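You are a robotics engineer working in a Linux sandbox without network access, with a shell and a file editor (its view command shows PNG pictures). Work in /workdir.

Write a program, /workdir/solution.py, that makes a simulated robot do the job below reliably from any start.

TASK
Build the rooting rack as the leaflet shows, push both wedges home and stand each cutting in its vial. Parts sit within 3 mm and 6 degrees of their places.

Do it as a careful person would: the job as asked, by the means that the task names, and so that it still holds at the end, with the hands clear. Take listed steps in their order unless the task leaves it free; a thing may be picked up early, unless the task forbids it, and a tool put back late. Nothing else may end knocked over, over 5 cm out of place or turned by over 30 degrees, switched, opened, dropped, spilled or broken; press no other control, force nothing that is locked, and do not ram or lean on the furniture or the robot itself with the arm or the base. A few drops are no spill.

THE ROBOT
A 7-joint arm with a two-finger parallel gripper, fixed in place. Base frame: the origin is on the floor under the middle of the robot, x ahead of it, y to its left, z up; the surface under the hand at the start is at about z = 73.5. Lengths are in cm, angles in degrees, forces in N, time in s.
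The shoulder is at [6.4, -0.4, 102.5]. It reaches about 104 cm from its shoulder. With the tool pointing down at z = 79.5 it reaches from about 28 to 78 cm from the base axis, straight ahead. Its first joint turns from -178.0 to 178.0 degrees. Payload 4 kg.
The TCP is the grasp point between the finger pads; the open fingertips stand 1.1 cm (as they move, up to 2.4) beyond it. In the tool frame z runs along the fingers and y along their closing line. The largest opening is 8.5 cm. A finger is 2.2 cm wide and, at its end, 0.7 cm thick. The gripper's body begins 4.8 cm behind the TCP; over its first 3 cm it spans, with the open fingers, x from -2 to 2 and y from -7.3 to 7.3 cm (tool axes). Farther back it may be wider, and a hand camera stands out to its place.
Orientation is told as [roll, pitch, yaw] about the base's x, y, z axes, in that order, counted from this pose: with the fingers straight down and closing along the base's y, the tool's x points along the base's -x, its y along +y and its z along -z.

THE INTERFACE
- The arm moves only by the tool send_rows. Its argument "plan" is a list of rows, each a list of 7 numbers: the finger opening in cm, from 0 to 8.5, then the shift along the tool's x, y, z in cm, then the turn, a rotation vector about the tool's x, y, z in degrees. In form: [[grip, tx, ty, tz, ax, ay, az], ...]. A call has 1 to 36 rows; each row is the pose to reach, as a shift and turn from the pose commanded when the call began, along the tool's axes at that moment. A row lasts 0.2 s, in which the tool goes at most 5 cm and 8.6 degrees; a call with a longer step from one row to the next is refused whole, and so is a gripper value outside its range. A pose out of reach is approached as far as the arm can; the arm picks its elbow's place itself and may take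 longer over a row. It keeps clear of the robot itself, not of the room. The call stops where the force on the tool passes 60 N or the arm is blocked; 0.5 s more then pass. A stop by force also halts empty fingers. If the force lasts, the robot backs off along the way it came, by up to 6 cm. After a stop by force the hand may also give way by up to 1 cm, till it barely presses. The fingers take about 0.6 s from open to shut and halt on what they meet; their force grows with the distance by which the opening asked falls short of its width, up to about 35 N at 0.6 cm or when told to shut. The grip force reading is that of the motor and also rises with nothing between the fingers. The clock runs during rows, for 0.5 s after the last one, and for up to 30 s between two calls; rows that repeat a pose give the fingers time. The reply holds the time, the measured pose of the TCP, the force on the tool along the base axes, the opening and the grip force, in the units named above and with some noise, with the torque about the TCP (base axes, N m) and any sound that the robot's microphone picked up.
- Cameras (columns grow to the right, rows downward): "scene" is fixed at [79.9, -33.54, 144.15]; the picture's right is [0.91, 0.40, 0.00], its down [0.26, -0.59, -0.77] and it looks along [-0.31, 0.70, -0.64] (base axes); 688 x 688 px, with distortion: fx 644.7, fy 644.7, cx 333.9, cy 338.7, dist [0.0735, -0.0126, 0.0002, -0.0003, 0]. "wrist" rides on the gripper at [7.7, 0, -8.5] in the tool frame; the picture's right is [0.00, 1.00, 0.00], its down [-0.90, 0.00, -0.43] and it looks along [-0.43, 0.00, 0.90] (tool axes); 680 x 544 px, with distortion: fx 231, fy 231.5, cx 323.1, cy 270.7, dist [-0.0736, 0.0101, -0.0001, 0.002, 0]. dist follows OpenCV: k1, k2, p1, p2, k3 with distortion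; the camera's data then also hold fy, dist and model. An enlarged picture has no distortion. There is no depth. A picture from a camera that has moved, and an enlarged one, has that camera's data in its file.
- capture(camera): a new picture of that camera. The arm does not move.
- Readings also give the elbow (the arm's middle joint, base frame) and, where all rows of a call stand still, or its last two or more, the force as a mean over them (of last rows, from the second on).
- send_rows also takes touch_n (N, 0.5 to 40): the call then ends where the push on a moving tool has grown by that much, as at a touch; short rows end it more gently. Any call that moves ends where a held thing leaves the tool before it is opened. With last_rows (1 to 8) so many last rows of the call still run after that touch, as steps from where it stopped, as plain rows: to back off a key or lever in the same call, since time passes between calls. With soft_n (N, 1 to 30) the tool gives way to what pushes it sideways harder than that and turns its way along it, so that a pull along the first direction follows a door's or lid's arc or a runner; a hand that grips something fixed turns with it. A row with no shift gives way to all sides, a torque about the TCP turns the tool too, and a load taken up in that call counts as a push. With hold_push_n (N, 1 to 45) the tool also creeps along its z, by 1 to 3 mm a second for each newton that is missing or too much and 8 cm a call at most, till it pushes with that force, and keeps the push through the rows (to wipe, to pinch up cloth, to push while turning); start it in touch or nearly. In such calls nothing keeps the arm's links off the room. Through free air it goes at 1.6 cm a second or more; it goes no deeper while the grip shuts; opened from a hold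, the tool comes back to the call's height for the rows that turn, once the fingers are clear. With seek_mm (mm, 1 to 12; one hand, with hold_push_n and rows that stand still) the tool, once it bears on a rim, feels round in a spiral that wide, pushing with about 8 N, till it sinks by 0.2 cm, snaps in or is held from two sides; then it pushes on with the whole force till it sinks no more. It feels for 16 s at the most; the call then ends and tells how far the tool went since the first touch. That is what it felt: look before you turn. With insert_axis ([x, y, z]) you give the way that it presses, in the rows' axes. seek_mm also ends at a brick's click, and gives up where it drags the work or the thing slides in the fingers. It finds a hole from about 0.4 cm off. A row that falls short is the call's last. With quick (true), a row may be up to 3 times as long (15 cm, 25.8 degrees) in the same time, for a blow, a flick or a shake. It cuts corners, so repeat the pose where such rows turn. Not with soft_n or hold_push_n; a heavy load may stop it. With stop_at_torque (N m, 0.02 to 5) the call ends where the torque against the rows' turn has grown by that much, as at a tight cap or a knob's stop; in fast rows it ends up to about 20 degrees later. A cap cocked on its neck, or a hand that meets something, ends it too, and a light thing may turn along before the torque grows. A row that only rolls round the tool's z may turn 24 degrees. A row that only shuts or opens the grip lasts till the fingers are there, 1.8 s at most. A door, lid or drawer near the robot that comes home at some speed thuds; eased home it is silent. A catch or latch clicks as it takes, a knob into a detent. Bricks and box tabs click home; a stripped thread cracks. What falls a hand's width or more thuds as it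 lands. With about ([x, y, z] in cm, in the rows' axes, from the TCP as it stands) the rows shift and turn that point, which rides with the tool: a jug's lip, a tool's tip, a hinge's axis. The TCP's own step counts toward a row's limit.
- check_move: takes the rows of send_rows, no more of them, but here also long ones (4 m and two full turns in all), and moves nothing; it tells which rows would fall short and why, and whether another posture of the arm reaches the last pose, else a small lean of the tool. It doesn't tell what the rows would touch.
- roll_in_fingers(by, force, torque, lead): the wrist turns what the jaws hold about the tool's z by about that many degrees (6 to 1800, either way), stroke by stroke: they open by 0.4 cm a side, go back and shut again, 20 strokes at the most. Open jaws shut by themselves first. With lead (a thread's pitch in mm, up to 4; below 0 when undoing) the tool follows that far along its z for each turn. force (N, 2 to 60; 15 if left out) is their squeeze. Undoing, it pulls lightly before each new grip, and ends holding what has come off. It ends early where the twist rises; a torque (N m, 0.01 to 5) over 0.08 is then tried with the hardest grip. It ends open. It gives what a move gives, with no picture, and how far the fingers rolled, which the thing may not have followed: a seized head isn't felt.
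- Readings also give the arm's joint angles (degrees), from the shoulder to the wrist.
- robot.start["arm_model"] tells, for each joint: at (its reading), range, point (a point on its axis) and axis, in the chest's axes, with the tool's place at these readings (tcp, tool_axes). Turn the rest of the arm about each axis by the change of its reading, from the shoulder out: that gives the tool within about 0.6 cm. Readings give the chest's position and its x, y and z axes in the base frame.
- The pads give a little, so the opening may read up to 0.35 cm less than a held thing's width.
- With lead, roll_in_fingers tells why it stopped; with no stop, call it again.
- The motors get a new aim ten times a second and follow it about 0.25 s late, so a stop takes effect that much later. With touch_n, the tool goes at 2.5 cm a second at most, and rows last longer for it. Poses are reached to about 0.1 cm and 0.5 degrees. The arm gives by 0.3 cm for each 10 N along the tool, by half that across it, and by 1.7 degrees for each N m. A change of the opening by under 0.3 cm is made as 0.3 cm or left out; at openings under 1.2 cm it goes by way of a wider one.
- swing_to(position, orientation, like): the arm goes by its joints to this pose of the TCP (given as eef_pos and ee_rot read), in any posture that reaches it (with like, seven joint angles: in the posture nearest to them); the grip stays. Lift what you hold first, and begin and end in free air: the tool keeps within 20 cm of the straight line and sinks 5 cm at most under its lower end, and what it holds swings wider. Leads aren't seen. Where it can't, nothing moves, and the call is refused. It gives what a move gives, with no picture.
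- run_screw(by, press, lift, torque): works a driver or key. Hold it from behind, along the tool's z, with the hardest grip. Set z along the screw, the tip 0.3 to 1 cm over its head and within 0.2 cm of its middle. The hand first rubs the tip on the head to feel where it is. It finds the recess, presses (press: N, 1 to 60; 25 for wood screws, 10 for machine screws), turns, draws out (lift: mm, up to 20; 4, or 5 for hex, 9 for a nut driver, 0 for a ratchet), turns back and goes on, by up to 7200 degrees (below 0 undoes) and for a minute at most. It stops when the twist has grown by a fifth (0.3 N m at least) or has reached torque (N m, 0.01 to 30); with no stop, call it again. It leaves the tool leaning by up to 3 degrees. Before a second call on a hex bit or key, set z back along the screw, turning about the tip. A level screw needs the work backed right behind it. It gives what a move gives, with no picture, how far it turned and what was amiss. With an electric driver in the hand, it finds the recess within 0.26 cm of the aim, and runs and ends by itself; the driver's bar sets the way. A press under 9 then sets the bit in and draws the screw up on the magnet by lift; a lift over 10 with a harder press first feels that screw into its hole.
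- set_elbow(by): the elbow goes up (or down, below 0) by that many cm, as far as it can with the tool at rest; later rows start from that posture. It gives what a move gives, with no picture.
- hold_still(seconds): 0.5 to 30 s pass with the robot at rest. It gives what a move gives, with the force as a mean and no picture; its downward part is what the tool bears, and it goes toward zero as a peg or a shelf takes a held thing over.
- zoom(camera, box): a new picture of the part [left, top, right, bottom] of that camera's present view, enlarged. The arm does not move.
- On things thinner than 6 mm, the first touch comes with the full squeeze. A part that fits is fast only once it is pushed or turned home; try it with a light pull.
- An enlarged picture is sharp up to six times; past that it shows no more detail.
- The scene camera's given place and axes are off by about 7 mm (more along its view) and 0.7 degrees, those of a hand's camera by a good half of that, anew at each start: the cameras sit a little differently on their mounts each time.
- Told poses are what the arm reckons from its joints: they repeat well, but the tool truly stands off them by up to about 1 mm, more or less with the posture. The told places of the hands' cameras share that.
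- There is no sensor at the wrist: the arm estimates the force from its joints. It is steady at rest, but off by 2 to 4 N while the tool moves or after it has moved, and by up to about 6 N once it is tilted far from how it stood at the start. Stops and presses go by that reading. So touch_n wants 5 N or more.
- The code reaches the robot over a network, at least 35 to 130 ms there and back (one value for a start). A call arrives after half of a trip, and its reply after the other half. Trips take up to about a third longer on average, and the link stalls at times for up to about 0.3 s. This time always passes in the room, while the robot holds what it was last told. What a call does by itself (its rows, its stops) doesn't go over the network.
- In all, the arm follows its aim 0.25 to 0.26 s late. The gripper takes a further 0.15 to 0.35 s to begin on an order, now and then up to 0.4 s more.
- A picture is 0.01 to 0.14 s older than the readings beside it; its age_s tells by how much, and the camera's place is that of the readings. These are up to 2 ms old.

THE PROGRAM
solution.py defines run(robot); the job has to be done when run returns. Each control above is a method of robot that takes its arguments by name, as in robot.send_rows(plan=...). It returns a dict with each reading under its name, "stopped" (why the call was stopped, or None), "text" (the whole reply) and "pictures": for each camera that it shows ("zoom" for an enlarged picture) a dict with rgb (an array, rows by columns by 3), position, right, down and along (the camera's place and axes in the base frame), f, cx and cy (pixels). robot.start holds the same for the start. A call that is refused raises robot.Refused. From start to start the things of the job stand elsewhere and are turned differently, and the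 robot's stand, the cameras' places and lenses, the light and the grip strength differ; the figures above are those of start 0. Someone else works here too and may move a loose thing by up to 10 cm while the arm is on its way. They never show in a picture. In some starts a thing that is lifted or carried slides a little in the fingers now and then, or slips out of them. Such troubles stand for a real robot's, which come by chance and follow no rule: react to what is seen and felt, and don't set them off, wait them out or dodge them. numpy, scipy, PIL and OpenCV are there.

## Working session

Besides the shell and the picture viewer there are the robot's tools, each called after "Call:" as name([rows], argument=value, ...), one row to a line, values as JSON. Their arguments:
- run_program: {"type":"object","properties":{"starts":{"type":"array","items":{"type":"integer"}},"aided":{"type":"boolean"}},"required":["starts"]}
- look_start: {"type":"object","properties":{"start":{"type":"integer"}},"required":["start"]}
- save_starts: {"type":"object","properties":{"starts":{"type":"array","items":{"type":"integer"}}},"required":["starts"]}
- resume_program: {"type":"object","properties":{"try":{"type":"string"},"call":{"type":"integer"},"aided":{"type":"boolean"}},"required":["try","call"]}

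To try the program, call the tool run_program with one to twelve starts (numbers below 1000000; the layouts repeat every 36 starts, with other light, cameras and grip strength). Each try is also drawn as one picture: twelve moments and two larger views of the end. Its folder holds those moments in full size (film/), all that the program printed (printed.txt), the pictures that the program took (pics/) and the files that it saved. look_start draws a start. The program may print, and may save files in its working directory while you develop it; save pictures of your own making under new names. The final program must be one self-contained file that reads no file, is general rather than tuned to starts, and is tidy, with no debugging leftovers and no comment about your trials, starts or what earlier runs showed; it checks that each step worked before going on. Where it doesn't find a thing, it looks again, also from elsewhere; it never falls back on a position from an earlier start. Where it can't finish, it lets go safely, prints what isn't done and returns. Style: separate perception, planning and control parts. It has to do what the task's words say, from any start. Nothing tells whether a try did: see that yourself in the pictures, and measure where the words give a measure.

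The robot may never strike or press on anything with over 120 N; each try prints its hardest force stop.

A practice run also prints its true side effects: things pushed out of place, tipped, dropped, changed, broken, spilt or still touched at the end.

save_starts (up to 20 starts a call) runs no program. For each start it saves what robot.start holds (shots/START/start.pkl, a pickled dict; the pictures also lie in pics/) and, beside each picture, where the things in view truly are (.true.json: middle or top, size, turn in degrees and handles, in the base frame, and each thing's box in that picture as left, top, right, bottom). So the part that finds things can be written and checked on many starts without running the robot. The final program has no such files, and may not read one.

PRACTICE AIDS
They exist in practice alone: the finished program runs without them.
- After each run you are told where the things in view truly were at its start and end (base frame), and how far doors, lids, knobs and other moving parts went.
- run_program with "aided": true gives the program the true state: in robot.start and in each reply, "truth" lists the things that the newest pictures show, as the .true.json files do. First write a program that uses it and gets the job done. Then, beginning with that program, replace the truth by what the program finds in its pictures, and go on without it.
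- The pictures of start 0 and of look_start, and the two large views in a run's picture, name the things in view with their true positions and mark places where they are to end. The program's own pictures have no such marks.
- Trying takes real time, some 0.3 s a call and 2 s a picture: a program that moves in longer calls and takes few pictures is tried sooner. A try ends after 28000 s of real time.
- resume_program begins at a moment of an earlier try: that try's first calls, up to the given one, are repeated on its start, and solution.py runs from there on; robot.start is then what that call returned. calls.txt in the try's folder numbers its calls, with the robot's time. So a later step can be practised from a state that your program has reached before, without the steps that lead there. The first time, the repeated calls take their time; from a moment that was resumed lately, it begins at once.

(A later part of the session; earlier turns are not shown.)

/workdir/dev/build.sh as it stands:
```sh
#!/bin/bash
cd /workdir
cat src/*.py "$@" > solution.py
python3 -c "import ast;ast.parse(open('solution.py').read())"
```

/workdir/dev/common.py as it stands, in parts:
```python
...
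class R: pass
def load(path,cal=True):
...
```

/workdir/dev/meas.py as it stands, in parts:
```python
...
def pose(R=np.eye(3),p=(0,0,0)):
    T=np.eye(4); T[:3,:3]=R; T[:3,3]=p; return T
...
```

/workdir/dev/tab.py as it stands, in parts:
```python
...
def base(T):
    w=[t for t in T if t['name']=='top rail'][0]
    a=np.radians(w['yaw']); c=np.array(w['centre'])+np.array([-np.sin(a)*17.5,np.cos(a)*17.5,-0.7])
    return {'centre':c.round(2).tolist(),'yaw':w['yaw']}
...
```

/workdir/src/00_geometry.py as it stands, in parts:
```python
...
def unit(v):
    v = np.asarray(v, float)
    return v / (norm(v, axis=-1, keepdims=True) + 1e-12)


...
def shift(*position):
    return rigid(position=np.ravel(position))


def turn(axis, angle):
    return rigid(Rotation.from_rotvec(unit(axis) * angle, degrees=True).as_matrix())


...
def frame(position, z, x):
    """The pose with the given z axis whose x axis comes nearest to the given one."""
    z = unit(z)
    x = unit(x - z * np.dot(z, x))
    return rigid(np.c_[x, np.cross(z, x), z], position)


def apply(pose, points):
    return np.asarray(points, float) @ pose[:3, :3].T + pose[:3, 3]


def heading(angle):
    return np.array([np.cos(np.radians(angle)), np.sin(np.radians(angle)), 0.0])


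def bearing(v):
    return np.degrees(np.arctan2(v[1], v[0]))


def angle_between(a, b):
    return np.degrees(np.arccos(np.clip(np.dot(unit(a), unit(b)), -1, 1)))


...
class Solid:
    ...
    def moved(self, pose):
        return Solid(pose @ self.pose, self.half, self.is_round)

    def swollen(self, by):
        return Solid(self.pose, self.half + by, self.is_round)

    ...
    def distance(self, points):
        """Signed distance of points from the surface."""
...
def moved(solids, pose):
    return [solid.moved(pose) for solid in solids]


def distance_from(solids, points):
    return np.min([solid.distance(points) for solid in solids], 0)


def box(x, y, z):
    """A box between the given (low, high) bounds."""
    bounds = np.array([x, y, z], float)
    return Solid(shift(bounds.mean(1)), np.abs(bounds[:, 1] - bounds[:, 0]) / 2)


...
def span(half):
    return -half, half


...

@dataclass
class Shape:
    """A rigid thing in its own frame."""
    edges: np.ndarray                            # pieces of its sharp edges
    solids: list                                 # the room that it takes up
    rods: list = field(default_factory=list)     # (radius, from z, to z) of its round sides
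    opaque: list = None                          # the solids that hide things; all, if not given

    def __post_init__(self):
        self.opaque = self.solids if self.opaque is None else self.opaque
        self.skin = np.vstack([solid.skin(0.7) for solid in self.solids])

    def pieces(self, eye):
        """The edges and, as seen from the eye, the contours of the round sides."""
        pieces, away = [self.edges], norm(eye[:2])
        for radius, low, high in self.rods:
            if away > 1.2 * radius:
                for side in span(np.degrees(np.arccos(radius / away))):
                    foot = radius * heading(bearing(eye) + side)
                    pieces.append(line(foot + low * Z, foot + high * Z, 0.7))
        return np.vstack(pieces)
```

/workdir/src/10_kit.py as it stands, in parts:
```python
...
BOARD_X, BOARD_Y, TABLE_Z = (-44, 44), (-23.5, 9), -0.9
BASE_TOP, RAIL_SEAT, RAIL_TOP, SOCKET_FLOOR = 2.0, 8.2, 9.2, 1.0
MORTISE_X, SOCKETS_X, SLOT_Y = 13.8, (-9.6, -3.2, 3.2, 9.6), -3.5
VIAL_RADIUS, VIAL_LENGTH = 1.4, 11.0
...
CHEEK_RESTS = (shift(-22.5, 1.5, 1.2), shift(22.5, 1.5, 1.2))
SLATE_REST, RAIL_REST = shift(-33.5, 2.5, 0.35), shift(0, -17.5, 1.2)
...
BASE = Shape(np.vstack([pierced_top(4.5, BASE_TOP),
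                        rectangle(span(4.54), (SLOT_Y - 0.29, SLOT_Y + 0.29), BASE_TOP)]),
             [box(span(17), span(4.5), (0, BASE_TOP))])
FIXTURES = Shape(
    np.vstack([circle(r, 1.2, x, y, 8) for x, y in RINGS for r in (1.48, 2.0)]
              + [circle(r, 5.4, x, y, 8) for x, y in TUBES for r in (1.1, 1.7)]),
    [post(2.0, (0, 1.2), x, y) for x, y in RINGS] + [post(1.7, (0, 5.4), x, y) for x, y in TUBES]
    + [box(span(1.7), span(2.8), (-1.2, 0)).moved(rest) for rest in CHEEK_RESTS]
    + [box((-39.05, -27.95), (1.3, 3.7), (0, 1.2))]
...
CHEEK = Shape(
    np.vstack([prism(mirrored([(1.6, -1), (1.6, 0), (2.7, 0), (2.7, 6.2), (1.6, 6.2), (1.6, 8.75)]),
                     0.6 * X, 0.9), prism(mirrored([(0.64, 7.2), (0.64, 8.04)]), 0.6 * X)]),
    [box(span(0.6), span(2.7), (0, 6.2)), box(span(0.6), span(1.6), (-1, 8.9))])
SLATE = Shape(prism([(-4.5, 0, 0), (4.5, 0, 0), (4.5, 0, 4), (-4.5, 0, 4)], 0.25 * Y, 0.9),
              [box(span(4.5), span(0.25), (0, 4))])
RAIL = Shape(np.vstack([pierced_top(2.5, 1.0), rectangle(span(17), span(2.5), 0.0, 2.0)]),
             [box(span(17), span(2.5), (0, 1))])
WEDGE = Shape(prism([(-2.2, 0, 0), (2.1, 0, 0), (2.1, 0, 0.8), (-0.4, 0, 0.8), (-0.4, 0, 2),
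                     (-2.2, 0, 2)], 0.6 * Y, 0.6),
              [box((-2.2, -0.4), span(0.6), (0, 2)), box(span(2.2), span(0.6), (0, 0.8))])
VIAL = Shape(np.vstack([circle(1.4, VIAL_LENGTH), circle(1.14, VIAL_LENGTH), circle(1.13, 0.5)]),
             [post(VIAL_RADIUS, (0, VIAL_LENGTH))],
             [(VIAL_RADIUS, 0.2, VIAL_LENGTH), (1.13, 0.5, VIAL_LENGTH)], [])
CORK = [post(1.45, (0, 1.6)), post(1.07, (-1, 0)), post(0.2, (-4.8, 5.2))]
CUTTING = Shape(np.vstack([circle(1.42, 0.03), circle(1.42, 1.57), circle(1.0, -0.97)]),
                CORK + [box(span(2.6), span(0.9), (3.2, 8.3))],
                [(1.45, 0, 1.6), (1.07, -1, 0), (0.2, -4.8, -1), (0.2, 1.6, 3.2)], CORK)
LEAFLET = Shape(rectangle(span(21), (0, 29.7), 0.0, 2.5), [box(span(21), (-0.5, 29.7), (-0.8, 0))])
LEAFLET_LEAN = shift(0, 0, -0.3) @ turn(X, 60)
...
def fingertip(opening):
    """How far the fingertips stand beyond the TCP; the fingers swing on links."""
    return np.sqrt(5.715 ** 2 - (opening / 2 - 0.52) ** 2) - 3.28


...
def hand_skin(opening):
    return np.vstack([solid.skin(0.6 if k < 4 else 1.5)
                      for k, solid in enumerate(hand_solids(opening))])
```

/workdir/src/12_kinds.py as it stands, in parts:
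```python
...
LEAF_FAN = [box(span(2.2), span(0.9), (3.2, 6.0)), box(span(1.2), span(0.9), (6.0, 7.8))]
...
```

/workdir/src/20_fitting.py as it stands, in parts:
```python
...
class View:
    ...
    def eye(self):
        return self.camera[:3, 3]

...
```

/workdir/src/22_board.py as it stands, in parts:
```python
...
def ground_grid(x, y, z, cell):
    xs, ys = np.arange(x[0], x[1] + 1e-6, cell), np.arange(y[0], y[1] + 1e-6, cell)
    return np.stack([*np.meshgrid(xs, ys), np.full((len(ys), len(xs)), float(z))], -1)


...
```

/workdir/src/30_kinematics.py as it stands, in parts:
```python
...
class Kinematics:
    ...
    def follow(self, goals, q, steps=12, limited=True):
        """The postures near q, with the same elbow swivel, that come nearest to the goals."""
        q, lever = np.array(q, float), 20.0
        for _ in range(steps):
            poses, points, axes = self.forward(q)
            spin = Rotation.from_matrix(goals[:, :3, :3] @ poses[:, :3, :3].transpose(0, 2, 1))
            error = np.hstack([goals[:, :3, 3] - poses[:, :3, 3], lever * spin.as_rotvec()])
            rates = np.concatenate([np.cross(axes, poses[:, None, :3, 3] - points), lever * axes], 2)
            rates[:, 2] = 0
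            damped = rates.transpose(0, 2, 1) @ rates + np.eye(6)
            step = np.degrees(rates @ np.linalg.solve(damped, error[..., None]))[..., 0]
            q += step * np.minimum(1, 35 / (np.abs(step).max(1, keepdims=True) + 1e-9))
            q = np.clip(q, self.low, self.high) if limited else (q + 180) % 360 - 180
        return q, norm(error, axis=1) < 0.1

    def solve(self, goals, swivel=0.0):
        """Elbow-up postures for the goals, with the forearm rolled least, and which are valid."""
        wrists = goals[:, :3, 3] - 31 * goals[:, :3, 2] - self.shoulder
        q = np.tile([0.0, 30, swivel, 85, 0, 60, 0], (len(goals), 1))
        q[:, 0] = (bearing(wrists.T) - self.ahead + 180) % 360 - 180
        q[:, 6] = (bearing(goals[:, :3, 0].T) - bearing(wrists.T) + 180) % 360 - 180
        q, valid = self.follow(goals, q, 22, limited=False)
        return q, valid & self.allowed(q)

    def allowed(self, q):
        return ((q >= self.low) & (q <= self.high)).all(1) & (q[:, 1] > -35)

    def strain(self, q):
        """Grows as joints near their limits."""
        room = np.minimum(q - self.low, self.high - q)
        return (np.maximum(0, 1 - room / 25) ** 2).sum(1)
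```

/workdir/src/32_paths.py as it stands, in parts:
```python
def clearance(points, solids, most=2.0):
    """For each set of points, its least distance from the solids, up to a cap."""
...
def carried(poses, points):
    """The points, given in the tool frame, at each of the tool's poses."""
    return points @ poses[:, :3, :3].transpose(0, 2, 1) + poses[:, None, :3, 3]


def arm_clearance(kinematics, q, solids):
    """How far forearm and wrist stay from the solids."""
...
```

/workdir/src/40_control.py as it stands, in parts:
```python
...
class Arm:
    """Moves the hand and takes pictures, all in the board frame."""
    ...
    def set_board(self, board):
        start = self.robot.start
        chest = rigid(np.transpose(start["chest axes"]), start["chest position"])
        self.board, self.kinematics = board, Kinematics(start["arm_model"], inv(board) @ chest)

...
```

```bash
cd /workdir; python3 - <<'EOF'
p='src/12_kinds.py'
open(p,'w').write('''@dataclass
class Pinch:
    """A place on a part where two opposite faces can be gripped."""
    centre: tuple
    across: np.ndarray
    width: float
    depths: tuple       # how far past the centre the fingertips may reach, best first
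    cost: float = 0.0


@dataclass(eq=False)
class Kind:
    """A sort of part: its shape, its colours, how it comes to rest and where it can be held."""
    name: str
    shape: Shape
    colours: list       # (colour, the solids of that colour)
    rests: list         # poses on level ground, up to a shift and a turn about the vertical
    pinches: list
    turns: int = 1      # so many turns about its own z axis look alike; 0 for any
    slack: tuple = 0, 0  # how far it strays from such a rest: height, tilt


def lying(axis, angle, height):
    return shift(0, 0, height) @ turn(axis, angle)


def all_round(z, width, depths, cost=0.0):
    return [Pinch((0, 0, z), heading(angle), width, depths, cost) for angle in range(0, 180, 15)]


CHEEKS = Kind("cheek", CHEEK, [("wood", CHEEK.solids)], [lying(Y, 90, 0.6)],
              [Pinch((0, 0, 6.6), X, 1.2, (1.2,)), Pinch((0, 0, 8.0), Y, 3.2, (1.3, 0.5), 1.0),
               Pinch((0, 0, 5.0), Y, 5.4, (1.0, 0.3, -0.2), 1.5)], 2)
SLATES = Kind("slate", SLATE, [("slate", [SLATE.solids[0].swollen(0.2)])],
              [lying(X, -90, 0.25), lying(X, 90, 0.25)],
              [Pinch((x, 0, 3.0), Y, 0.5, (1.1,), 0.3 * abs(x)) for x in (0, -2, 2)])
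RAILS = Kind("top rail", RAIL, [("wood", RAIL.solids)], [np.eye(4)],
             [Pinch((x, 0, 0.5), Y, 5.0, (0.9, 0.3), 0.4 * abs(x)) for x in (0, -2, 2)], 2)
WEDGES = Kind("wedge", WEDGE, [("walnut", WEDGE.solids)],
              [np.eye(4), lying(X, 90, 0.6), lying(X, -90, 0.6)],
              [Pinch((-1.75, 0, 1.2), Y, 1.2, (0.8, 0.4, 0.0)),
               Pinch((0, 0, 0.5), X, 4.4, (0.2, -0.2), 3.0),
               Pinch((-1.3, 0, 1), Z, 2.0, (0.2, -0.2), 3.0)])
VIALS = Kind("vial", VIAL, [("glass", VIAL.solids)], [np.eye(4), lying(X, 90, VIAL_RADIUS)],
             all_round(9.8, 2.8, (1.1, 0.5)) + all_round(6.5, 2.8, (1.0, 0.5), 2.0), 0)
CUTTINGS = {
    colour: Kind(f"{colour} cutting", CUTTING, [(colour, LEAF_FAN), ("wood", CORK[:2])],
                 [lying(X, 96, 1.55)],
                 all_round(0.8, 2.9, (0.9, 0.55, 0.3)) + [Pinch((0, 0.7, 0.3), Z, 2.6, (0.35,), 3.0)],
                 0, (0.4, 8))
    for colour in ("purple", "green", "red", "yellow")}


@dataclass(eq=False)
class Part:
    kind: Kind
    pose: np.ndarray = None     # None while its whereabouts are unknown
    fitted: bool = False        # whether it is in its place in the rack

    @property
    def solids(self):
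        return [] if self.pose is None else moved(self.kind.shape.solids, self.pose)

    @property
    def hiders(self):
        return [] if self.pose is None else moved(self.kind.shape.opaque, self.pose)

    @property
    def points(self):
        return apply(self.pose, self.kind.shape.skin)


@dataclass
class Seat:
    """A place in the rack."""
    name: str
    kind: Kind
    pose: np.ndarray
    entry: np.ndarray           # from there back to where the part starts to go in
    part: Part = None           # the part that sits in it

    def poses(self):
        count = self.kind.turns or 24
        return np.array([self.pose @ turn(Z, 360 * k / count) for k in range(count)])


def rack_seats(leaf_order):
    """The rack's places in the leaflet's order."""
    sides = (("left", -1), ("right", 1))
    return [
        *(Seat(f"{name} cheek", CHEEKS, shift(side * MORTISE_X, 0, BASE_TOP), 1.0 * Z)
          for name, side in sides),
        Seat("slate", SLATES, shift(0, SLOT_Y, SLOT_FLOOR), (BASE_TOP - SLOT_FLOOR) * Z),
        Seat("top rail", RAILS, shift(0, 0, RAIL_SEAT), 2.7 * Z),
        *(Seat(f"{name} wedge", WEDGES, shift(side * 14.0, 0, RAIL_TOP) @ turn(Z, 90 + 90 * side),
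               2.6 * side * X) for name, side in sides),
        *(Seat(f"vial {k + 1}", VIALS, shift(x, 0, SOCKET_FLOOR), (RAIL_TOP - SOCKET_FLOOR) * Z)
          for k, x in enumerate(SOCKETS_X)),
        *(Seat(f"{colour} cutting", CUTTINGS[colour], shift(x, 0, SOCKET_FLOOR + VIAL_LENGTH), 4.8 * Z)
          for colour, x in zip(leaf_order, SOCKETS_X))]


class Bench:
    """What is known of the things on the table."""

    GROUND = [box(BOARD_X, BOARD_Y, (-3, 0)), box(span(70), (-25, 70), (-5, TABLE_Z))]
    FENCE = [box(span(5), (-30, 70), (-5, 90)).moved(shift(x, 0, 0)) for x in span(74)]

    def __init__(self):
        self.leaflet, self.reference = None, None
        self.parts = [*(Part(CHEEKS, rest) for rest in CHEEK_RESTS), Part(SLATES, SLATE_REST),
                      Part(RAILS, RAIL_REST), *map(Part, [WEDGES] * 2 + [VIALS] * 4),
                      *map(Part, CUTTINGS.values())]

    def loose(self, *kinds):
        return [part for part in self.parts if not part.fitted and (not kinds or part.kind in kinds)]

    def solids(self, *without):
        return [*self.GROUND, *self.FENCE, *BASE.solids, *FIXTURES.solids,
                *moved(LEAFLET.solids, self.leaflet),
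                *(solid for part in self.parts if part not in without for solid in part.solids)]

    def hiders(self, *without):
        return [*BASE.solids, *FIXTURES.solids,
                *(solid for part in self.parts if part not in without for solid in part.hiders)]


''')
p='src/10_kit.py'; s=open(p).read()
s=s.replace("MORTISE_X, SOCKETS_X, SLOT_Y = 13.8, (-9.6, -3.2, 3.2, 9.6), -3.5","MORTISE_X, SOCKETS_X, SLOT_Y, SLOT_FLOOR = 13.8, (-9.6, -3.2, 3.2, 9.6), -3.5, 1.0")
s=s.replace("CUTTING = Shape(","LEAF_FAN = [box(span(2.2), span(0.7), (3.2, 6.0)), box(span(1.2), span(0.7), (6.0, 7.9))]\nCUTTING = Shape(")
s=s.replace("CORK + [box(span(2.6), span(0.9), (3.2, 8.3))],","CORK + LEAF_FAN,")
open(p,'w').write(s)

p='src/30_kinematics.py'; s=open(p).read()
a=s.index('    def solve('); b=s.index('    def allowed')
s=s[:a]+'''    def solve(self, goals):
        """Elbow-up postures for the goals, with the elbow swivelled least, and which are valid."""
        wrists = goals[:, :3, 3] - 31 * goals[:, :3, 2] - self.shoulder
        seeds = np.tile([0.0, 30, 0, 85, 0, 60, 0], (len(goals), 1))
        seeds[:, 0] = wrapped(bearing(wrists.T) - self.ahead)
        seeds[:, 6] = wrapped(bearing(goals[:, :3, 0].T) - bearing(wrists.T))
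        plain, reached = self.follow(goals, seeds, 22, limited=False)
        best, costs = plain.copy(), np.full(len(goals), np.inf)
        for swivel, flip in itertools.product((0, -40, 40), (False, True)):
            todo = np.flatnonzero(reached & (costs > 0.5))
            if not len(todo):
                break
            q = plain[todo] + (0, 0, swivel, 0, 0, 0, 0)
            if flip:
                q = wrapped(q * (1, 1, 1, 1, 1, -1, 1) + (0, 0, 0, 0, 180, 0, 180))
            q, valid = self.follow(goals[todo], q, 12 if swivel else 3, limited=False)
            cost = np.where(valid & self.allowed(q), self.strain(q), np.inf)
            better = cost < costs[todo]
            best[todo[better]], costs[todo[better]] = q[better], cost[better]
        return best, np.isfinite(costs)

'''+s[b:]
s=s.replace('''        """Grows as joints near their limits."""
        room = np.minimum(q - self.low, self.high - q)
        return (np.maximum(0, 1 - room / 25) ** 2).sum(1)''','''        """Grows as joints near their limits, the wrist straightens, or the elbow swivels."""
        room = np.c_[np.minimum(q - self.low, self.high - q), np.abs(q[:, 5]) + 5]
        return (np.maximum(0, 1 - room / 25) ** 2).sum(1) + np.abs(q[:, 2]) / 100''')
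s=s.replace("else (q + 180) % 360 - 180","else wrapped(q)")
open(p,'w').write(s)
p='src/00_geometry.py'; s=open(p).read()
s=s.replace("def angle_between","def wrapped(angle):\n    return (angle + 180) % 360 - 180\n\n\ndef angle_between")
open(p,'w').write(s)
EOF
cat > src/34_transfers.py <<'EOF'
# ==================================================================================================
# Planning: grasps and transfers
# ==================================================================================================

PLAY = 1.2          # by so much the fingers open wider than a part
ABOVE_VIALS = 12.5  # the height at which the hand passes over everything loose


@lru_cache(maxsize=None)
def hand_sweep(width):
    """The room that the hand takes up, open and shut on a part of this width."""
    shut = hand_skin(width)
    return np.vstack([hand_skin(width + PLAY), shut[shut[:, 2] > -3]])


@lru_cache(maxsize=None)
def grasps_of(kind):
    """The tool poses in the part's frame that fit round it, with their widths and costs."""
    grasps = []
    for pinch in kind.pinches:
        first = unit(np.cross(pinch.across, Z if pinch.across[2] == 0 else X))
        tools, costs = [], []
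        for angle, side, (rank, depth) in itertools.product(
                range(0, 360, 10), (1, -1), enumerate(pinch.depths)):
            z = turn(pinch.across, angle)[:3, :3] @ first
            tools.append(frame(pinch.centre + (depth - fingertip(pinch.width)) * z, z,
                               side * np.cross(pinch.across, z)))
            costs.append(pinch.cost + 0.5 * rank)
        skin = hand_sweep(pinch.width)
        pads = (skin[:, 2] > -1.5) & (np.abs(skin[:, 1]) < pinch.width / 2 + 0.2)
        room = clearance(carried(np.array(tools), skin[~pads]), kind.shape.solids, 0.3)
        grasps += [(tool, pinch.width, cost)
                   for tool, cost, free in zip(tools, costs, room > 0.12) if free]
    return tuple(map(np.array, zip(*grasps)))


@dataclass
class Transfer:
    """A way of taking a part to a goal."""
    part: Part
    grasp: np.ndarray       # the tool in the part's frame
    width: float
    goal: np.ndarray
    pick: np.ndarray        # the arm's postures at either end
    place: np.ndarray
    cost: float


def hover_height(tools, width):
    """How far over each tool pose the hand is clear of everything loose."""
    tips = np.array([(x, 0, fingertip(width)) for x in span(1.1)])
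    return np.maximum(4.0, ABOVE_VIALS - carried(tools, tips)[..., 2].min(1))


class Planner:
    """Chooses grasps, and the moves that have to come first where a part cannot go directly."""

    def __init__(self, kinematics, bench):
        self.kinematics, self.bench = kinematics, bench

    def stations(self, tools, widths, solids, entry=None):
        """The posture for each tool pose and what it costs; infinite where the hand cannot be.

        With an entry the pose is one of letting go: the hand comes that way and draws back.
        """
        postures, costs = np.zeros((len(tools), 7)), np.full(len(tools), np.inf)
        tilt = np.degrees(np.arccos(np.clip(-tools[:, 2, 2], -1, 1)))
        for width in set(widths):
            at, skin = np.flatnonzero((widths == width) & (tilt < 82)), hand_sweep(width)
            room = np.ones(len(at))
            ways = [(0 * Z, 0)] + ([] if entry is None else [(entry / 2, 0), (entry, 0), (0 * Z, 3)])
            for offset, back in ways:
                if len(at):
                    poses = shift(offset) @ tools[at] @ shift(0, 0, -back)
                    room = np.minimum(room, self.room(poses, skin, solids))
                    at, room = at[room > 0.2], room[room > 0.2]
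            if not len(at):
                continue
            postures[at], valid = self.kinematics.solve(tools[at])
            above = tools[at].copy()
            above[:, :3, 3] += (hover_height(above, width)[:, None] * Z if entry is None
                                else entry + 3 * Z)
            q, reached = self.kinematics.follow(above, postures[at], 6)
            valid &= (reached & (np.abs(q - postures[at]).max(1) < 40)
                      & (arm_clearance(self.kinematics, postures[at], solids) > 0.5))
            cost = (4 * (1 - room) ** 2 + (tilt[at] / 50) ** 2
                    + self.kinematics.strain(postures[at]) + self.kinematics.strain(q))
            costs[at] = np.where(valid, cost, np.inf)
        return postures, costs

    def room(self, tools, skin, solids):
        """The hand's clearance; the level ground is better known than the things on it."""
        points = carried(tools, skin)
        ground = clearance(points, self.bench.GROUND, 0.4)
        things = clearance(points, [s for s in solids if s not in self.bench.GROUND], 1.0)
        return np.where(ground > 0.2, np.minimum(things, 2.5 * ground), 0)

    def transfers(self, part, goals, entry, ignored=(), start=None):
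        """The ways of taking a part to one of the goals with a single grasp, best first."""
        grasps, widths, costs = grasps_of(part.kind)
        solids, start = self.bench.solids(part, *ignored), part.pose if start is None else start
        strays = [solid for other in self.bench.loose() if other not in (part, *ignored)
                  for solid in other.solids]
        goals = goals[clearance(carried(goals, part.kind.shape.skin), strays) > 0.5]
        picks, pick_costs = self.stations(start @ grasps, widths, solids)
        ranked = [k for k in np.argsort(costs + pick_costs) if np.isfinite(pick_costs[k])]
        found = []
        while ranked and len(goals):
            if found and min(t.cost for t in found) < (costs + pick_costs)[ranked[0]] + 1.5:
                break
            batch, ranked = np.split(ranked, [max(8, 500 // len(goals))])
            k, j = np.array(list(itertools.product(batch, range(len(goals))))).T
            places, place_costs = self.stations(goals[j] @ grasps[k], widths[k], solids, entry)
            total = (costs + pick_costs)[k] + place_costs + np.abs(places - picks[k]).max(1) / 200
            found += [Transfer(part, grasps[k[i]], widths[k[i]], goals[j[i]], picks[k[i]], places[i],
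                               total[i]) for i in np.flatnonzero(np.isfinite(total))]
            ranked = list(ranked)
        return sorted(found, key=lambda transfer: transfer.cost)

    def free_spots(self, part, rest):
        """Poses for setting a part down on the board, well away from the work still to come."""
        places = ground_grid((-40, 40), (-20, 4), 0, 2.0).reshape(-1, 3)
        centred = shift(-apply(rest, part.kind.shape.skin.mean(0)) * (1, 1, 0)) @ rest
        things = [s for s in self.bench.solids(part) if s not in self.bench.GROUND]
        needed = [*BASE.solids, *(solid for other in self.bench.loose(CHEEKS, SLATES, RAILS, WEDGES, VIALS)
                                  if other is not part for solid in other.solids)]
        merit = (0.5 * np.minimum(distance_from(needed, places + Z), 10)
                 - 0.3 * np.abs(norm((places - self.kinematics.shoulder)[:, :2], axis=1) - 50).clip(10))
        spots = []
        for yaw in range(0, 360, 30):
            poses = np.array([shift(place) @ turn(Z, yaw) @ centred for place in places])
            points = carried(poses, part.kind.shape.skin[::3])
            room = clearance(points, things, 4.0)
            inside = box(BOARD_X, BOARD_Y, span(99)).distance(points).max(1) < -1.0
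            score = np.where(inside & (room > 0.8), merit + room, -np.inf)
            for _ in range(2):
                best = np.argmax(score)
                if np.isfinite(score[best]):
                    spots.append(poses[best])
                score[norm(places - places[best], axis=1) < 8] = -np.inf
        return np.array(spots).reshape(-1, 4, 4)

    def aside(self, part, depth=1):
        """A transfer that gets a part out of the way, or first one that hinders this."""
        rest = max(part.kind.rests, key=lambda rest: rest[2, :3] @ part.pose[2, :3])
        spots = self.free_spots(part, rest)
        return (next(iter(self.transfers(part, spots, Z)), None)
                or (self.clearing(part, spots, Z, depth - 1) if depth else None))

    def clearing(self, part, goals, entry, depth=1):
        """A transfer that takes away something loose that is in the way."""
        ends = np.array([part.points.mean(0), goals[0, :3, 3]])
        near = sorted(((distance_from(other.solids, ends).min(), k, other) for k, other in enumerate(
            self.bench.loose(VIALS, WEDGES, *CUTTINGS.values()))
            if other is not part and other.pose is not None))
        suspects = [other for distance, _, other in near if distance < 14][:4]
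        if not suspects or not self.transfers(part, goals, entry, suspects):
            return None
        for count in range(1, len(suspects) + 1):
            for group in itertools.combinations(suspects, count):
                if self.transfers(part, goals, entry, group):
                    move = next(filter(None, (self.aside(other, depth) for other in group)), None)
                    if move:
                        return move
        return None

    def staging(self, part, goals, entry):
        """A transfer to a spot from which another grasp takes the part to its goal."""
        for rest in part.kind.rests:
            spots, tried = self.free_spots(part, rest), []
            for move in self.transfers(part, spots, Z):
                if len(tried) < 6 and not any(np.allclose(move.goal, spot) for spot in tried):
                    tried.append(move.goal)
                    if self.transfers(part, goals, entry, start=move.goal):
                        return move
        return None

    def next_move(self, seat):
        """The next transfer towards filling the seat, and whether it is the one that fills it."""
        parts = [part for part in self.bench.loose(seat.kind) if part.pose is not None]
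        parts.sort(key=lambda part: norm(part.pose[:3, 3] - seat.pose[:3, 3]))
        for part in parts:
            for move in self.transfers(part, seat.poses(), seat.entry):
                return move, True
        for helper in (self.clearing, self.staging):
            for part in parts:
                move = helper(part, seat.poses(), seat.entry)
                if move:
                    return move, False
        return None, False


EOF
cat > dev/t_plan.py <<'EOF'
from common import *
import json, tab
NAMES={'purple':'trade','green':'pothos','red':'coleus','yellow':'philo'}
def scene(s):
    st=pickle.load(open(f'shots/{s}/start.pkl','rb')); T=tab.things(s); b=tab.base(T)
    r=R(); r.start=st; arm=Arm(r); arm.set_board(shift(*b['centre'][:2],74.4)@turn(Z,b['yaw']))
    bench=Bench(); lx=-3
    for t in T:
        c=apply(inv(arm.board),t['centre']); yaw=t['yaw']-b['yaw']
        for p in bench.parts:
            if p.pose is None and NAMES.get(p.kind.name.split()[0],p.kind.name) in t['name']:
                p.pose=shift(c)@turn(Z,yaw)@turn(X,t['tilt'])@shift(0,0,-{'wedge':1,'vial':5.5}.get(p.kind.name,1.75))
                if p.kind is VIALS and t['tilt']>45: lx=max(lx,c[0]+28)
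                break
    bench.leaflet=shift(lx,14,0)@LEAFLET_LEAN
    return arm,bench
def tilt(T): return round(angle_between(T[:3,2],-Z))
if __name__=='__main__':
  for s in map(int,sys.argv[1:]):
    arm,bench=scene(s); P=Planner(arm.kinematics,bench); out=[]; t0=time.time()
    for seat in rack_seats(list(CUTTINGS)):
        for k in range(5):
            m,final=P.next_move(seat)
            if m is None: out.append(f'**{seat.name} FAIL**'); break
            d=f'{tilt(m.part.pose@m.grasp)}/{tilt(m.goal@m.grasp)}:{m.cost:.1f}'
            out.append(f'{seat.name.split()[-1][:2]}{d}' if final else f'[{m.part.kind.name[:3]}>{m.goal[0,3]:.0f},{m.goal[1,3]:.0f} {d}]')
            m.part.pose=m.goal
            if final: m.part.fitted=True; break
    print(s,' '.join(out),round(time.time()-t0),flush=True)
EOF
dev/build.sh; timeout 550 dev/py dev/t_plan.py 10 0 1
```

```text
10 ch0/0:0.0 ch0/0:0.1 sl0/0:0.4 ra0/0:0.3 we0/0:2.9 [wed>14,-20 30/30:2.3] we0/0:3.0 10/0:1.1 20/0:1.1 30/0:1.2 40/0:1.2 **purple cutting FAIL** **green cutting FAIL** **red cutting FAIL** **yellow cutting FAIL** 33
0 ch10/10:0.1 ch10/10:0.1 [via>-40,-18 10/10:0.2] sl20/20:1.6 ra0/0:1.2 we0/0:2.5 [via>-16,-20 0/0:0.1] we0/0:3.0 10/0:1.3 210/10:0.8 30/0:1.2 [via>-8,-20 50/50:4.3] 440/50:4.1 **purple cutting FAIL** **green cutting FAIL** **red cutting FAIL** **yellow cutting FAIL** 37
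1 ch0/0:0.1 ch0/0:0.1 sl20/20:2.1 ra30/30:2.6 [wed>14,-20 20/20:3.3] we0/0:3.1 [wed>14,-18 0/0:4.1] we0/0:2.9 10/0:1.1 210/10:1.0 30/0:1.3 [via>5,-9 30/30:1.7] 440/50:4.1 **purple cutting FAIL** **green cutting FAIL** **red cutting FAIL** **yellow cutting FAIL** 30
```

```bash
cd /workdir; ls; ls src dev exp; wc -l src/*.py; cat dev/build.sh; cat src/00_geometry.py src/10_kit.py
```

```text
dev
exp
pics
runs
shots
solution.py
src
start0
view
dev:
build.sh
cal10.pkl
common.py
m1.py
m2.py
m3.py
meas.py
mont.py
py
showlog.py
t_board.py
t_cal.py
t_find.py
t_plan.py
tab.py

exp:
e1.py
e2.py
e3.py
e4.py
e5.py
e6.py
lib0.py

src:
00_geometry.py
10_kit.py
12_kinds.py
20_fitting.py
22_board.py
24_finding.py
26_leaflet.py
30_kinematics.py
32_paths.py
34_transfers.py
40_control.py
  217 src/00_geometry.py
   97 src/10_kit.py
  127 src/12_kinds.py
  168 src/20_fitting.py
   64 src/22_board.py
  130 src/24_finding.py
   44 src/26_leaflet.py
   75 src/30_kinematics.py
   70 src/32_paths.py
  192 src/34_transfers.py
  134 src/40_control.py
 1318 total
#!/bin/bash
cd /workdir
cat src/*.py "$@" > solution.py
python3 -c "import ast;ast.parse(open('solution.py').read())"
"""Builds the rooting rack: cheeks, slate, top rail, wedges, vials and cuttings, in that order.

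Lengths are in cm and angles in degrees. Poses are 4 x 4 matrices in the board frame: its origin
lies on the work board under the middle of the rack, x runs along the rack to the right, y away
from the robot and z up.
"""
import itertools
from dataclasses import dataclass, field
from functools import lru_cache

import cv2
import numpy as np
from numpy.linalg import inv, norm
from scipy import ndimage
from scipy.spatial.transform import Rotation

# ==================================================================================================
# Geometry
# ==================================================================================================

X, Y, Z = np.eye(3)


def unit(v):
    v = np.asarray(v, float)
    return v / (norm(v, axis=-1, keepdims=True) + 1e-12)


def rigid(rotation=np.eye(3), position=(0, 0, 0)):
    pose = np.eye(4)
    pose[:3, :3], pose[:3, 3] = rotation, position
    return pose


def shift(*position):
    return rigid(position=np.ravel(position))


def turn(axis, angle):
    return rigid(Rotation.from_rotvec(unit(axis) * angle, degrees=True).as_matrix())


def twist(step):
    """The pose for a shift and a rotation vector, six numbers in all."""
    return rigid(Rotation.from_rotvec(step[3:], degrees=True).as_matrix(), step[:3])


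def untwist(pose):
    return np.r_[pose[:3, 3], Rotation.from_matrix(pose[:3, :3]).as_rotvec(degrees=True)]


def frame(position, z, x):
    """The pose with the given z axis whose x axis comes nearest to the given one."""
    z = unit(z)
    x = unit(x - z * np.dot(z, x))
    return rigid(np.c_[x, np.cross(z, x), z], position)


def apply(pose, points):
    return np.asarray(points, float) @ pose[:3, :3].T + pose[:3, 3]


def heading(angle):
    return np.array([np.cos(np.radians(angle)), np.sin(np.radians(angle)), 0.0])


def bearing(v):
    return np.degrees(np.arctan2(v[1], v[0]))


def wrapped(angle):
    return (angle + 180) % 360 - 180


def angle_between(a, b):
    return np.degrees(np.arccos(np.clip(np.dot(unit(a), unit(b)), -1, 1)))


def gap(a, b):
    """The distance and the angle between two poses."""
    step = untwist(inv(a) @ b)
    return norm(step[:3]), norm(step[3:])


class Solid:
    """A box, or a cylinder about its own z axis."""

    def __init__(self, pose, half, is_round=False):
        self.pose, self.half, self.is_round = pose, np.asarray(half, float), is_round

    def moved(self, pose):
        return Solid(pose @ self.pose, self.half, self.is_round)

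    def swollen(self, by):
        return Solid(self.pose, self.half + by, self.is_round)

    def local(self, points):
        return (points - self.pose[:3, 3]) @ self.pose[:3, :3]

    def distance(self, points):
        """Signed distance of points from the surface."""
        q = np.abs(self.local(points))
        if self.is_round:
            out = np.stack([np.hypot(q[..., 0], q[..., 1]), q[..., 2]], -1) - self.half[1:]
        else:
            out = q - self.half
        return norm(np.maximum(out, 0), axis=-1) + np.minimum(out.max(-1), 0)

    def hides(self, eye, points):
        """Which of the points (one to a row) lie behind this solid as seen from the eye."""
        rays, to_centre = points - eye, self.pose[:3, 3] - eye
        hidden = (np.maximum(rays @ to_centre, 0) ** 2 >= np.einsum("ij,ij->i", rays, rays)
                  * (to_centre @ to_centre - self.half @ self.half))
        origin, half, ray = self.local(eye), self.half - 0.03, rays[hidden] @ self.pose[:3, :3] + 1e-9
        a, b = (-half - origin) / ray, (half - origin) / ray
        enter, leave = np.minimum(a, b).max(1), np.maximum(a, b).min(1)
        if self.is_round:
            square = (ray[:, :2] ** 2).sum(1)
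            nearest = -(ray[:, :2] @ origin[:2]) / square
            room = nearest ** 2 - (origin[:2] @ origin[:2] - half[0] ** 2) / square
            chord = np.where(room > 0, np.sqrt(np.abs(room)), -1)
            enter, leave = np.maximum(enter, nearest - chord), np.minimum(leave, nearest + chord)
        hidden[hidden] = (enter < leave) & (enter < 1) & (leave > 0)
        return hidden

    def skin(self, spacing):
        """Points spread over the surface."""
        ticks = [np.linspace(-h, h, int(np.ceil(2 * h / spacing)) + 1) for h in self.half]
        if self.is_round:
            count = max(6, int(2 * np.pi * self.half[0] / spacing) + 1)
            ring = self.half[0] * heading_fan(count)
            points = np.vstack([ring + z * Z for z in ticks[2]] + [ticks[2][[0, -1], None] * Z])
        else:
            points = np.stack(np.meshgrid(*ticks), -1).reshape(-1, 3)
            points = points[(np.abs(points) > self.half - 1e-6).any(1)]
        return apply(self.pose, points)


def heading_fan(count):
    return np.array([heading(a) for a in np.arange(count) * 360 / count])


def moved(solids, pose):
    return [solid.moved(pose) for solid in solids]


def distance_from(solids, points):
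    return np.min([solid.distance(points) for solid in solids], 0)


def box(x, y, z):
    """A box between the given (low, high) bounds."""
    bounds = np.array([x, y, z], float)
    return Solid(shift(bounds.mean(1)), np.abs(bounds[:, 1] - bounds[:, 0]) / 2)


def post(radius, z, x=0.0, y=0.0):
    return Solid(shift(x, y, np.mean(z)), (radius, radius, (z[1] - z[0]) / 2), True)


def span(half):
    return -half, half


PIECE = 7  # points to a piece of edge


def line(a, b, length=1.2):
    """A straight edge cut into pieces of about the given length, without its very ends."""
    a, b = np.asarray(a, float), np.asarray(b, float)
    count, end = max(1, round(norm(b - a) / length)), min(0.2, 0.15 / norm(b - a))
    return a + np.linspace(end, 1 - end, count * PIECE).reshape(count, PIECE, 1) * (b - a)


def circle(radius, z, x=0.0, y=0.0, count=12):
    return (radius * heading_fan(count * PIECE) + (x, y, z)).reshape(count, PIECE, 3)


def outline(corners, length=1.2):
    return np.vstack([line(a, b, length) for a, b in zip(corners, np.roll(corners, -1, 0))])


def rectangle(x, y, z, length=1.2):
    corners = [(x[0], y[0], z), (x[1], y[0], z), (x[1], y[1], z), (x[0], y[1], z)]
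    return outline(np.array(corners), length)


def prism(corners, half_depth, length=1.2):
    """The edges of a flat figure extruded to both sides by the vector half_depth."""
    corners = np.array(corners, float)
    return np.vstack([outline(corners + half_depth, length), outline(corners - half_depth, length)]
                     + [line(c - half_depth, c + half_depth, length) for c in corners])


@dataclass
class Shape:
    """A rigid thing in its own frame."""
    edges: np.ndarray                            # pieces of its sharp edges
    solids: list                                 # the room that it takes up
    rods: list = field(default_factory=list)     # (radius, from z, to z) of its round sides
    opaque: list = None                          # the solids that hide things; all, if not given

    def __post_init__(self):
        self.opaque = self.solids if self.opaque is None else self.opaque
        self.skin = np.vstack([solid.skin(0.7) for solid in self.solids])

    def pieces(self, eye):
        """The edges and, as seen from the eye, the contours of the round sides."""
        pieces, away = [self.edges], norm(eye[:2])
        for radius, low, high in self.rods:
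            if away > 1.2 * radius:
                for side in span(np.degrees(np.arccos(radius / away))):
                    foot = radius * heading(bearing(eye) + side)
                    pieces.append(line(foot + low * Z, foot + high * Z, 0.7))
        return np.vstack(pieces)


# ==================================================================================================
# The kit and the hand
# ==================================================================================================

BOARD_HEIGHT = 74.4                    # over the floor, roughly; it is measured at the start
BOARD_X, BOARD_Y, TABLE_Z = (-44, 44), (-23.5, 9), -0.9
BASE_TOP, RAIL_SEAT, RAIL_TOP, SOCKET_FLOOR = 2.0, 8.2, 9.2, 1.0
MORTISE_X, SOCKETS_X, SLOT_Y, SLOT_FLOOR = 13.8, (-9.6, -3.2, 3.2, 9.6), -3.5, 1.0
VIAL_RADIUS, VIAL_LENGTH = 1.4, 11.0
RINGS = list(itertools.product((-31.0, -23.5), (-7.5, -16.0)))
TUBES = list(itertools.product((23.5, 32.0), (-7.5, -16.0)))
CHEEK_RESTS = (shift(-22.5, 1.5, 1.2), shift(22.5, 1.5, 1.2))
SLATE_REST, RAIL_REST = shift(-33.5, 2.5, 0.35), shift(0, -17.5, 1.2)


def pierced_top(half_width, z):
    """The top edges that the base and the rail share: outline, mortises and round holes."""
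    return np.vstack([rectangle(span(17), span(half_width), z, 2.0)]
                     + [rectangle((x - 0.64, x + 0.64), span(1.64), z) for x in span(MORTISE_X)]
                     + [circle(1.46, z, x, count=10) for x in SOCKETS_X])


def mirrored(half_profile):
    return [(0, y, z) for y, z in half_profile] + [(0, -y, z) for y, z in half_profile[::-1]]


BASE = Shape(np.vstack([pierced_top(4.5, BASE_TOP),
                        rectangle(span(4.54), (SLOT_Y - 0.29, SLOT_Y + 0.29), BASE_TOP)]),
             [box(span(17), span(4.5), (0, BASE_TOP))])
FIXTURES = Shape(
    np.vstack([circle(r, 1.2, x, y, 8) for x, y in RINGS for r in (1.48, 2.0)]
              + [circle(r, 5.4, x, y, 8) for x, y in TUBES for r in (1.1, 1.7)]),
    [post(2.0, (0, 1.2), x, y) for x, y in RINGS] + [post(1.7, (0, 5.4), x, y) for x, y in TUBES]
    + [box(span(1.7), span(2.8), (-1.2, 0)).moved(rest) for rest in CHEEK_RESTS]
    + [box((-39.05, -27.95), (1.3, 3.7), (0, 1.2))]
    + [box((x - 0.5, x + 0.5), (-20.7, -14.3), (0, 1.2)) for x in span(6.4)])

# A cheek's origin is amid its lower shoulders, a cutting's under its collar, the others' underneath.
CHEEK = Shape(
    np.vstack([prism(mirrored([(1.6, -1), (1.6, 0), (2.7, 0), (2.7, 6.2), (1.6, 6.2), (1.6, 8.75)]),
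                     0.6 * X, 0.9), prism(mirrored([(0.64, 7.2), (0.64, 8.04)]), 0.6 * X)]),
    [box(span(0.6), span(2.7), (0, 6.2)), box(span(0.6), span(1.6), (-1, 8.9))])
SLATE = Shape(prism([(-4.5, 0, 0), (4.5, 0, 0), (4.5, 0, 4), (-4.5, 0, 4)], 0.25 * Y, 0.9),
              [box(span(4.5), span(0.25), (0, 4))])
RAIL = Shape(np.vstack([pierced_top(2.5, 1.0), rectangle(span(17), span(2.5), 0.0, 2.0)]),
             [box(span(17), span(2.5), (0, 1))])
WEDGE = Shape(prism([(-2.2, 0, 0), (2.1, 0, 0), (2.1, 0, 0.8), (-0.4, 0, 0.8), (-0.4, 0, 2),
                     (-2.2, 0, 2)], 0.6 * Y, 0.6),
              [box((-2.2, -0.4), span(0.6), (0, 2)), box(span(2.2), span(0.6), (0, 0.8))])
VIAL = Shape(np.vstack([circle(1.4, VIAL_LENGTH), circle(1.14, VIAL_LENGTH), circle(1.13, 0.5)]),
             [post(VIAL_RADIUS, (0, VIAL_LENGTH))],
             [(VIAL_RADIUS, 0.2, VIAL_LENGTH), (1.13, 0.5, VIAL_LENGTH)], [])
CORK = [post(1.45, (0, 1.6)), post(1.07, (-1, 0)), post(0.2, (-4.8, 5.2))]
LEAF_FAN = [box(span(2.2), span(0.7), (3.2, 6.0)), box(span(1.2), span(0.7), (6.0, 7.9))]
CUTTING = Shape(np.vstack([circle(1.42, 0.03), circle(1.42, 1.57), circle(1.0, -0.97)]),
                CORK + LEAF_FAN,
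                [(1.45, 0, 1.6), (1.07, -1, 0), (0.2, -4.8, -1), (0.2, 1.6, 3.2)], CORK)
LEAFLET = Shape(rectangle(span(21), (0, 29.7), 0.0, 2.5), [box(span(21), (-0.5, 29.7), (-0.8, 0))])
LEAFLET_LEAN = shift(0, 0, -0.3) @ turn(X, 60)

PAD_LENGTH = 3.75


def fingertip(opening):
    """How far the fingertips stand beyond the TCP; the fingers swing on links."""
    return np.sqrt(5.715 ** 2 - (opening / 2 - 0.52) ** 2) - 3.28


def link(a, b, half_width, half_thickness):
    a, b = np.array(a, float), np.array(b, float)
    return Solid(frame((a + b) / 2, b - a, X), (half_width, half_thickness, norm(b - a) / 2 + 0.5))


@lru_cache(maxsize=None)
def hand_solids(opening):
    """The hand in the tool frame, pads first."""
    tip, half = fingertip(opening), opening / 2
    crank = np.interp(opening, (0, 4, 8.5), (5.7, 6.3, 6.3)), -6.3 - 0.29 * opening
    finger = [box(span(1.1), (half, half + 0.7), (tip - PAD_LENGTH, tip)),
              box(span(0.75), (half + 0.7, half + 1.35), (tip - 4.2, tip - 0.65)),
              box(span(1.4), (half + 0.15, half + 2.5), (tip - 5.6, tip - 3.9)),
              link((0, half + 2.5, tip - 5), (0, *crank), 1.7, 0.65),
              link((0, half + 0.75, tip - 4.6), (0, 1.27, -7.9), 1.95, 0.6),
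              link((0, 3.5, -8.6), (0, *crank), 0.6, 0.8)]
    return [part.moved(turn(Z, side)) for part in finger for side in (0, 180)] + [
        box(span(1.5), span(2.6), (-7, -4.8)), box(span(1.5), span(4.2), (-10.2, -6.8)),
        post(3.8, (-24, -10.1)), box((-5.7, -3.4), span(1.4), (-12.5, -8.2)),
        box((3.5, 8), span(4.8), (-17.7, -13.9)), box((3.5, 7), span(0.7), (-13.3, -10.2)),
        box((6.2, 9.9), span(1.4), (-11.7, -8.1))]


@lru_cache(maxsize=None)
def hand_skin(opening):
    return np.vstack([solid.skin(0.6 if k < 4 else 1.5)
                      for k, solid in enumerate(hand_solids(opening))])
```

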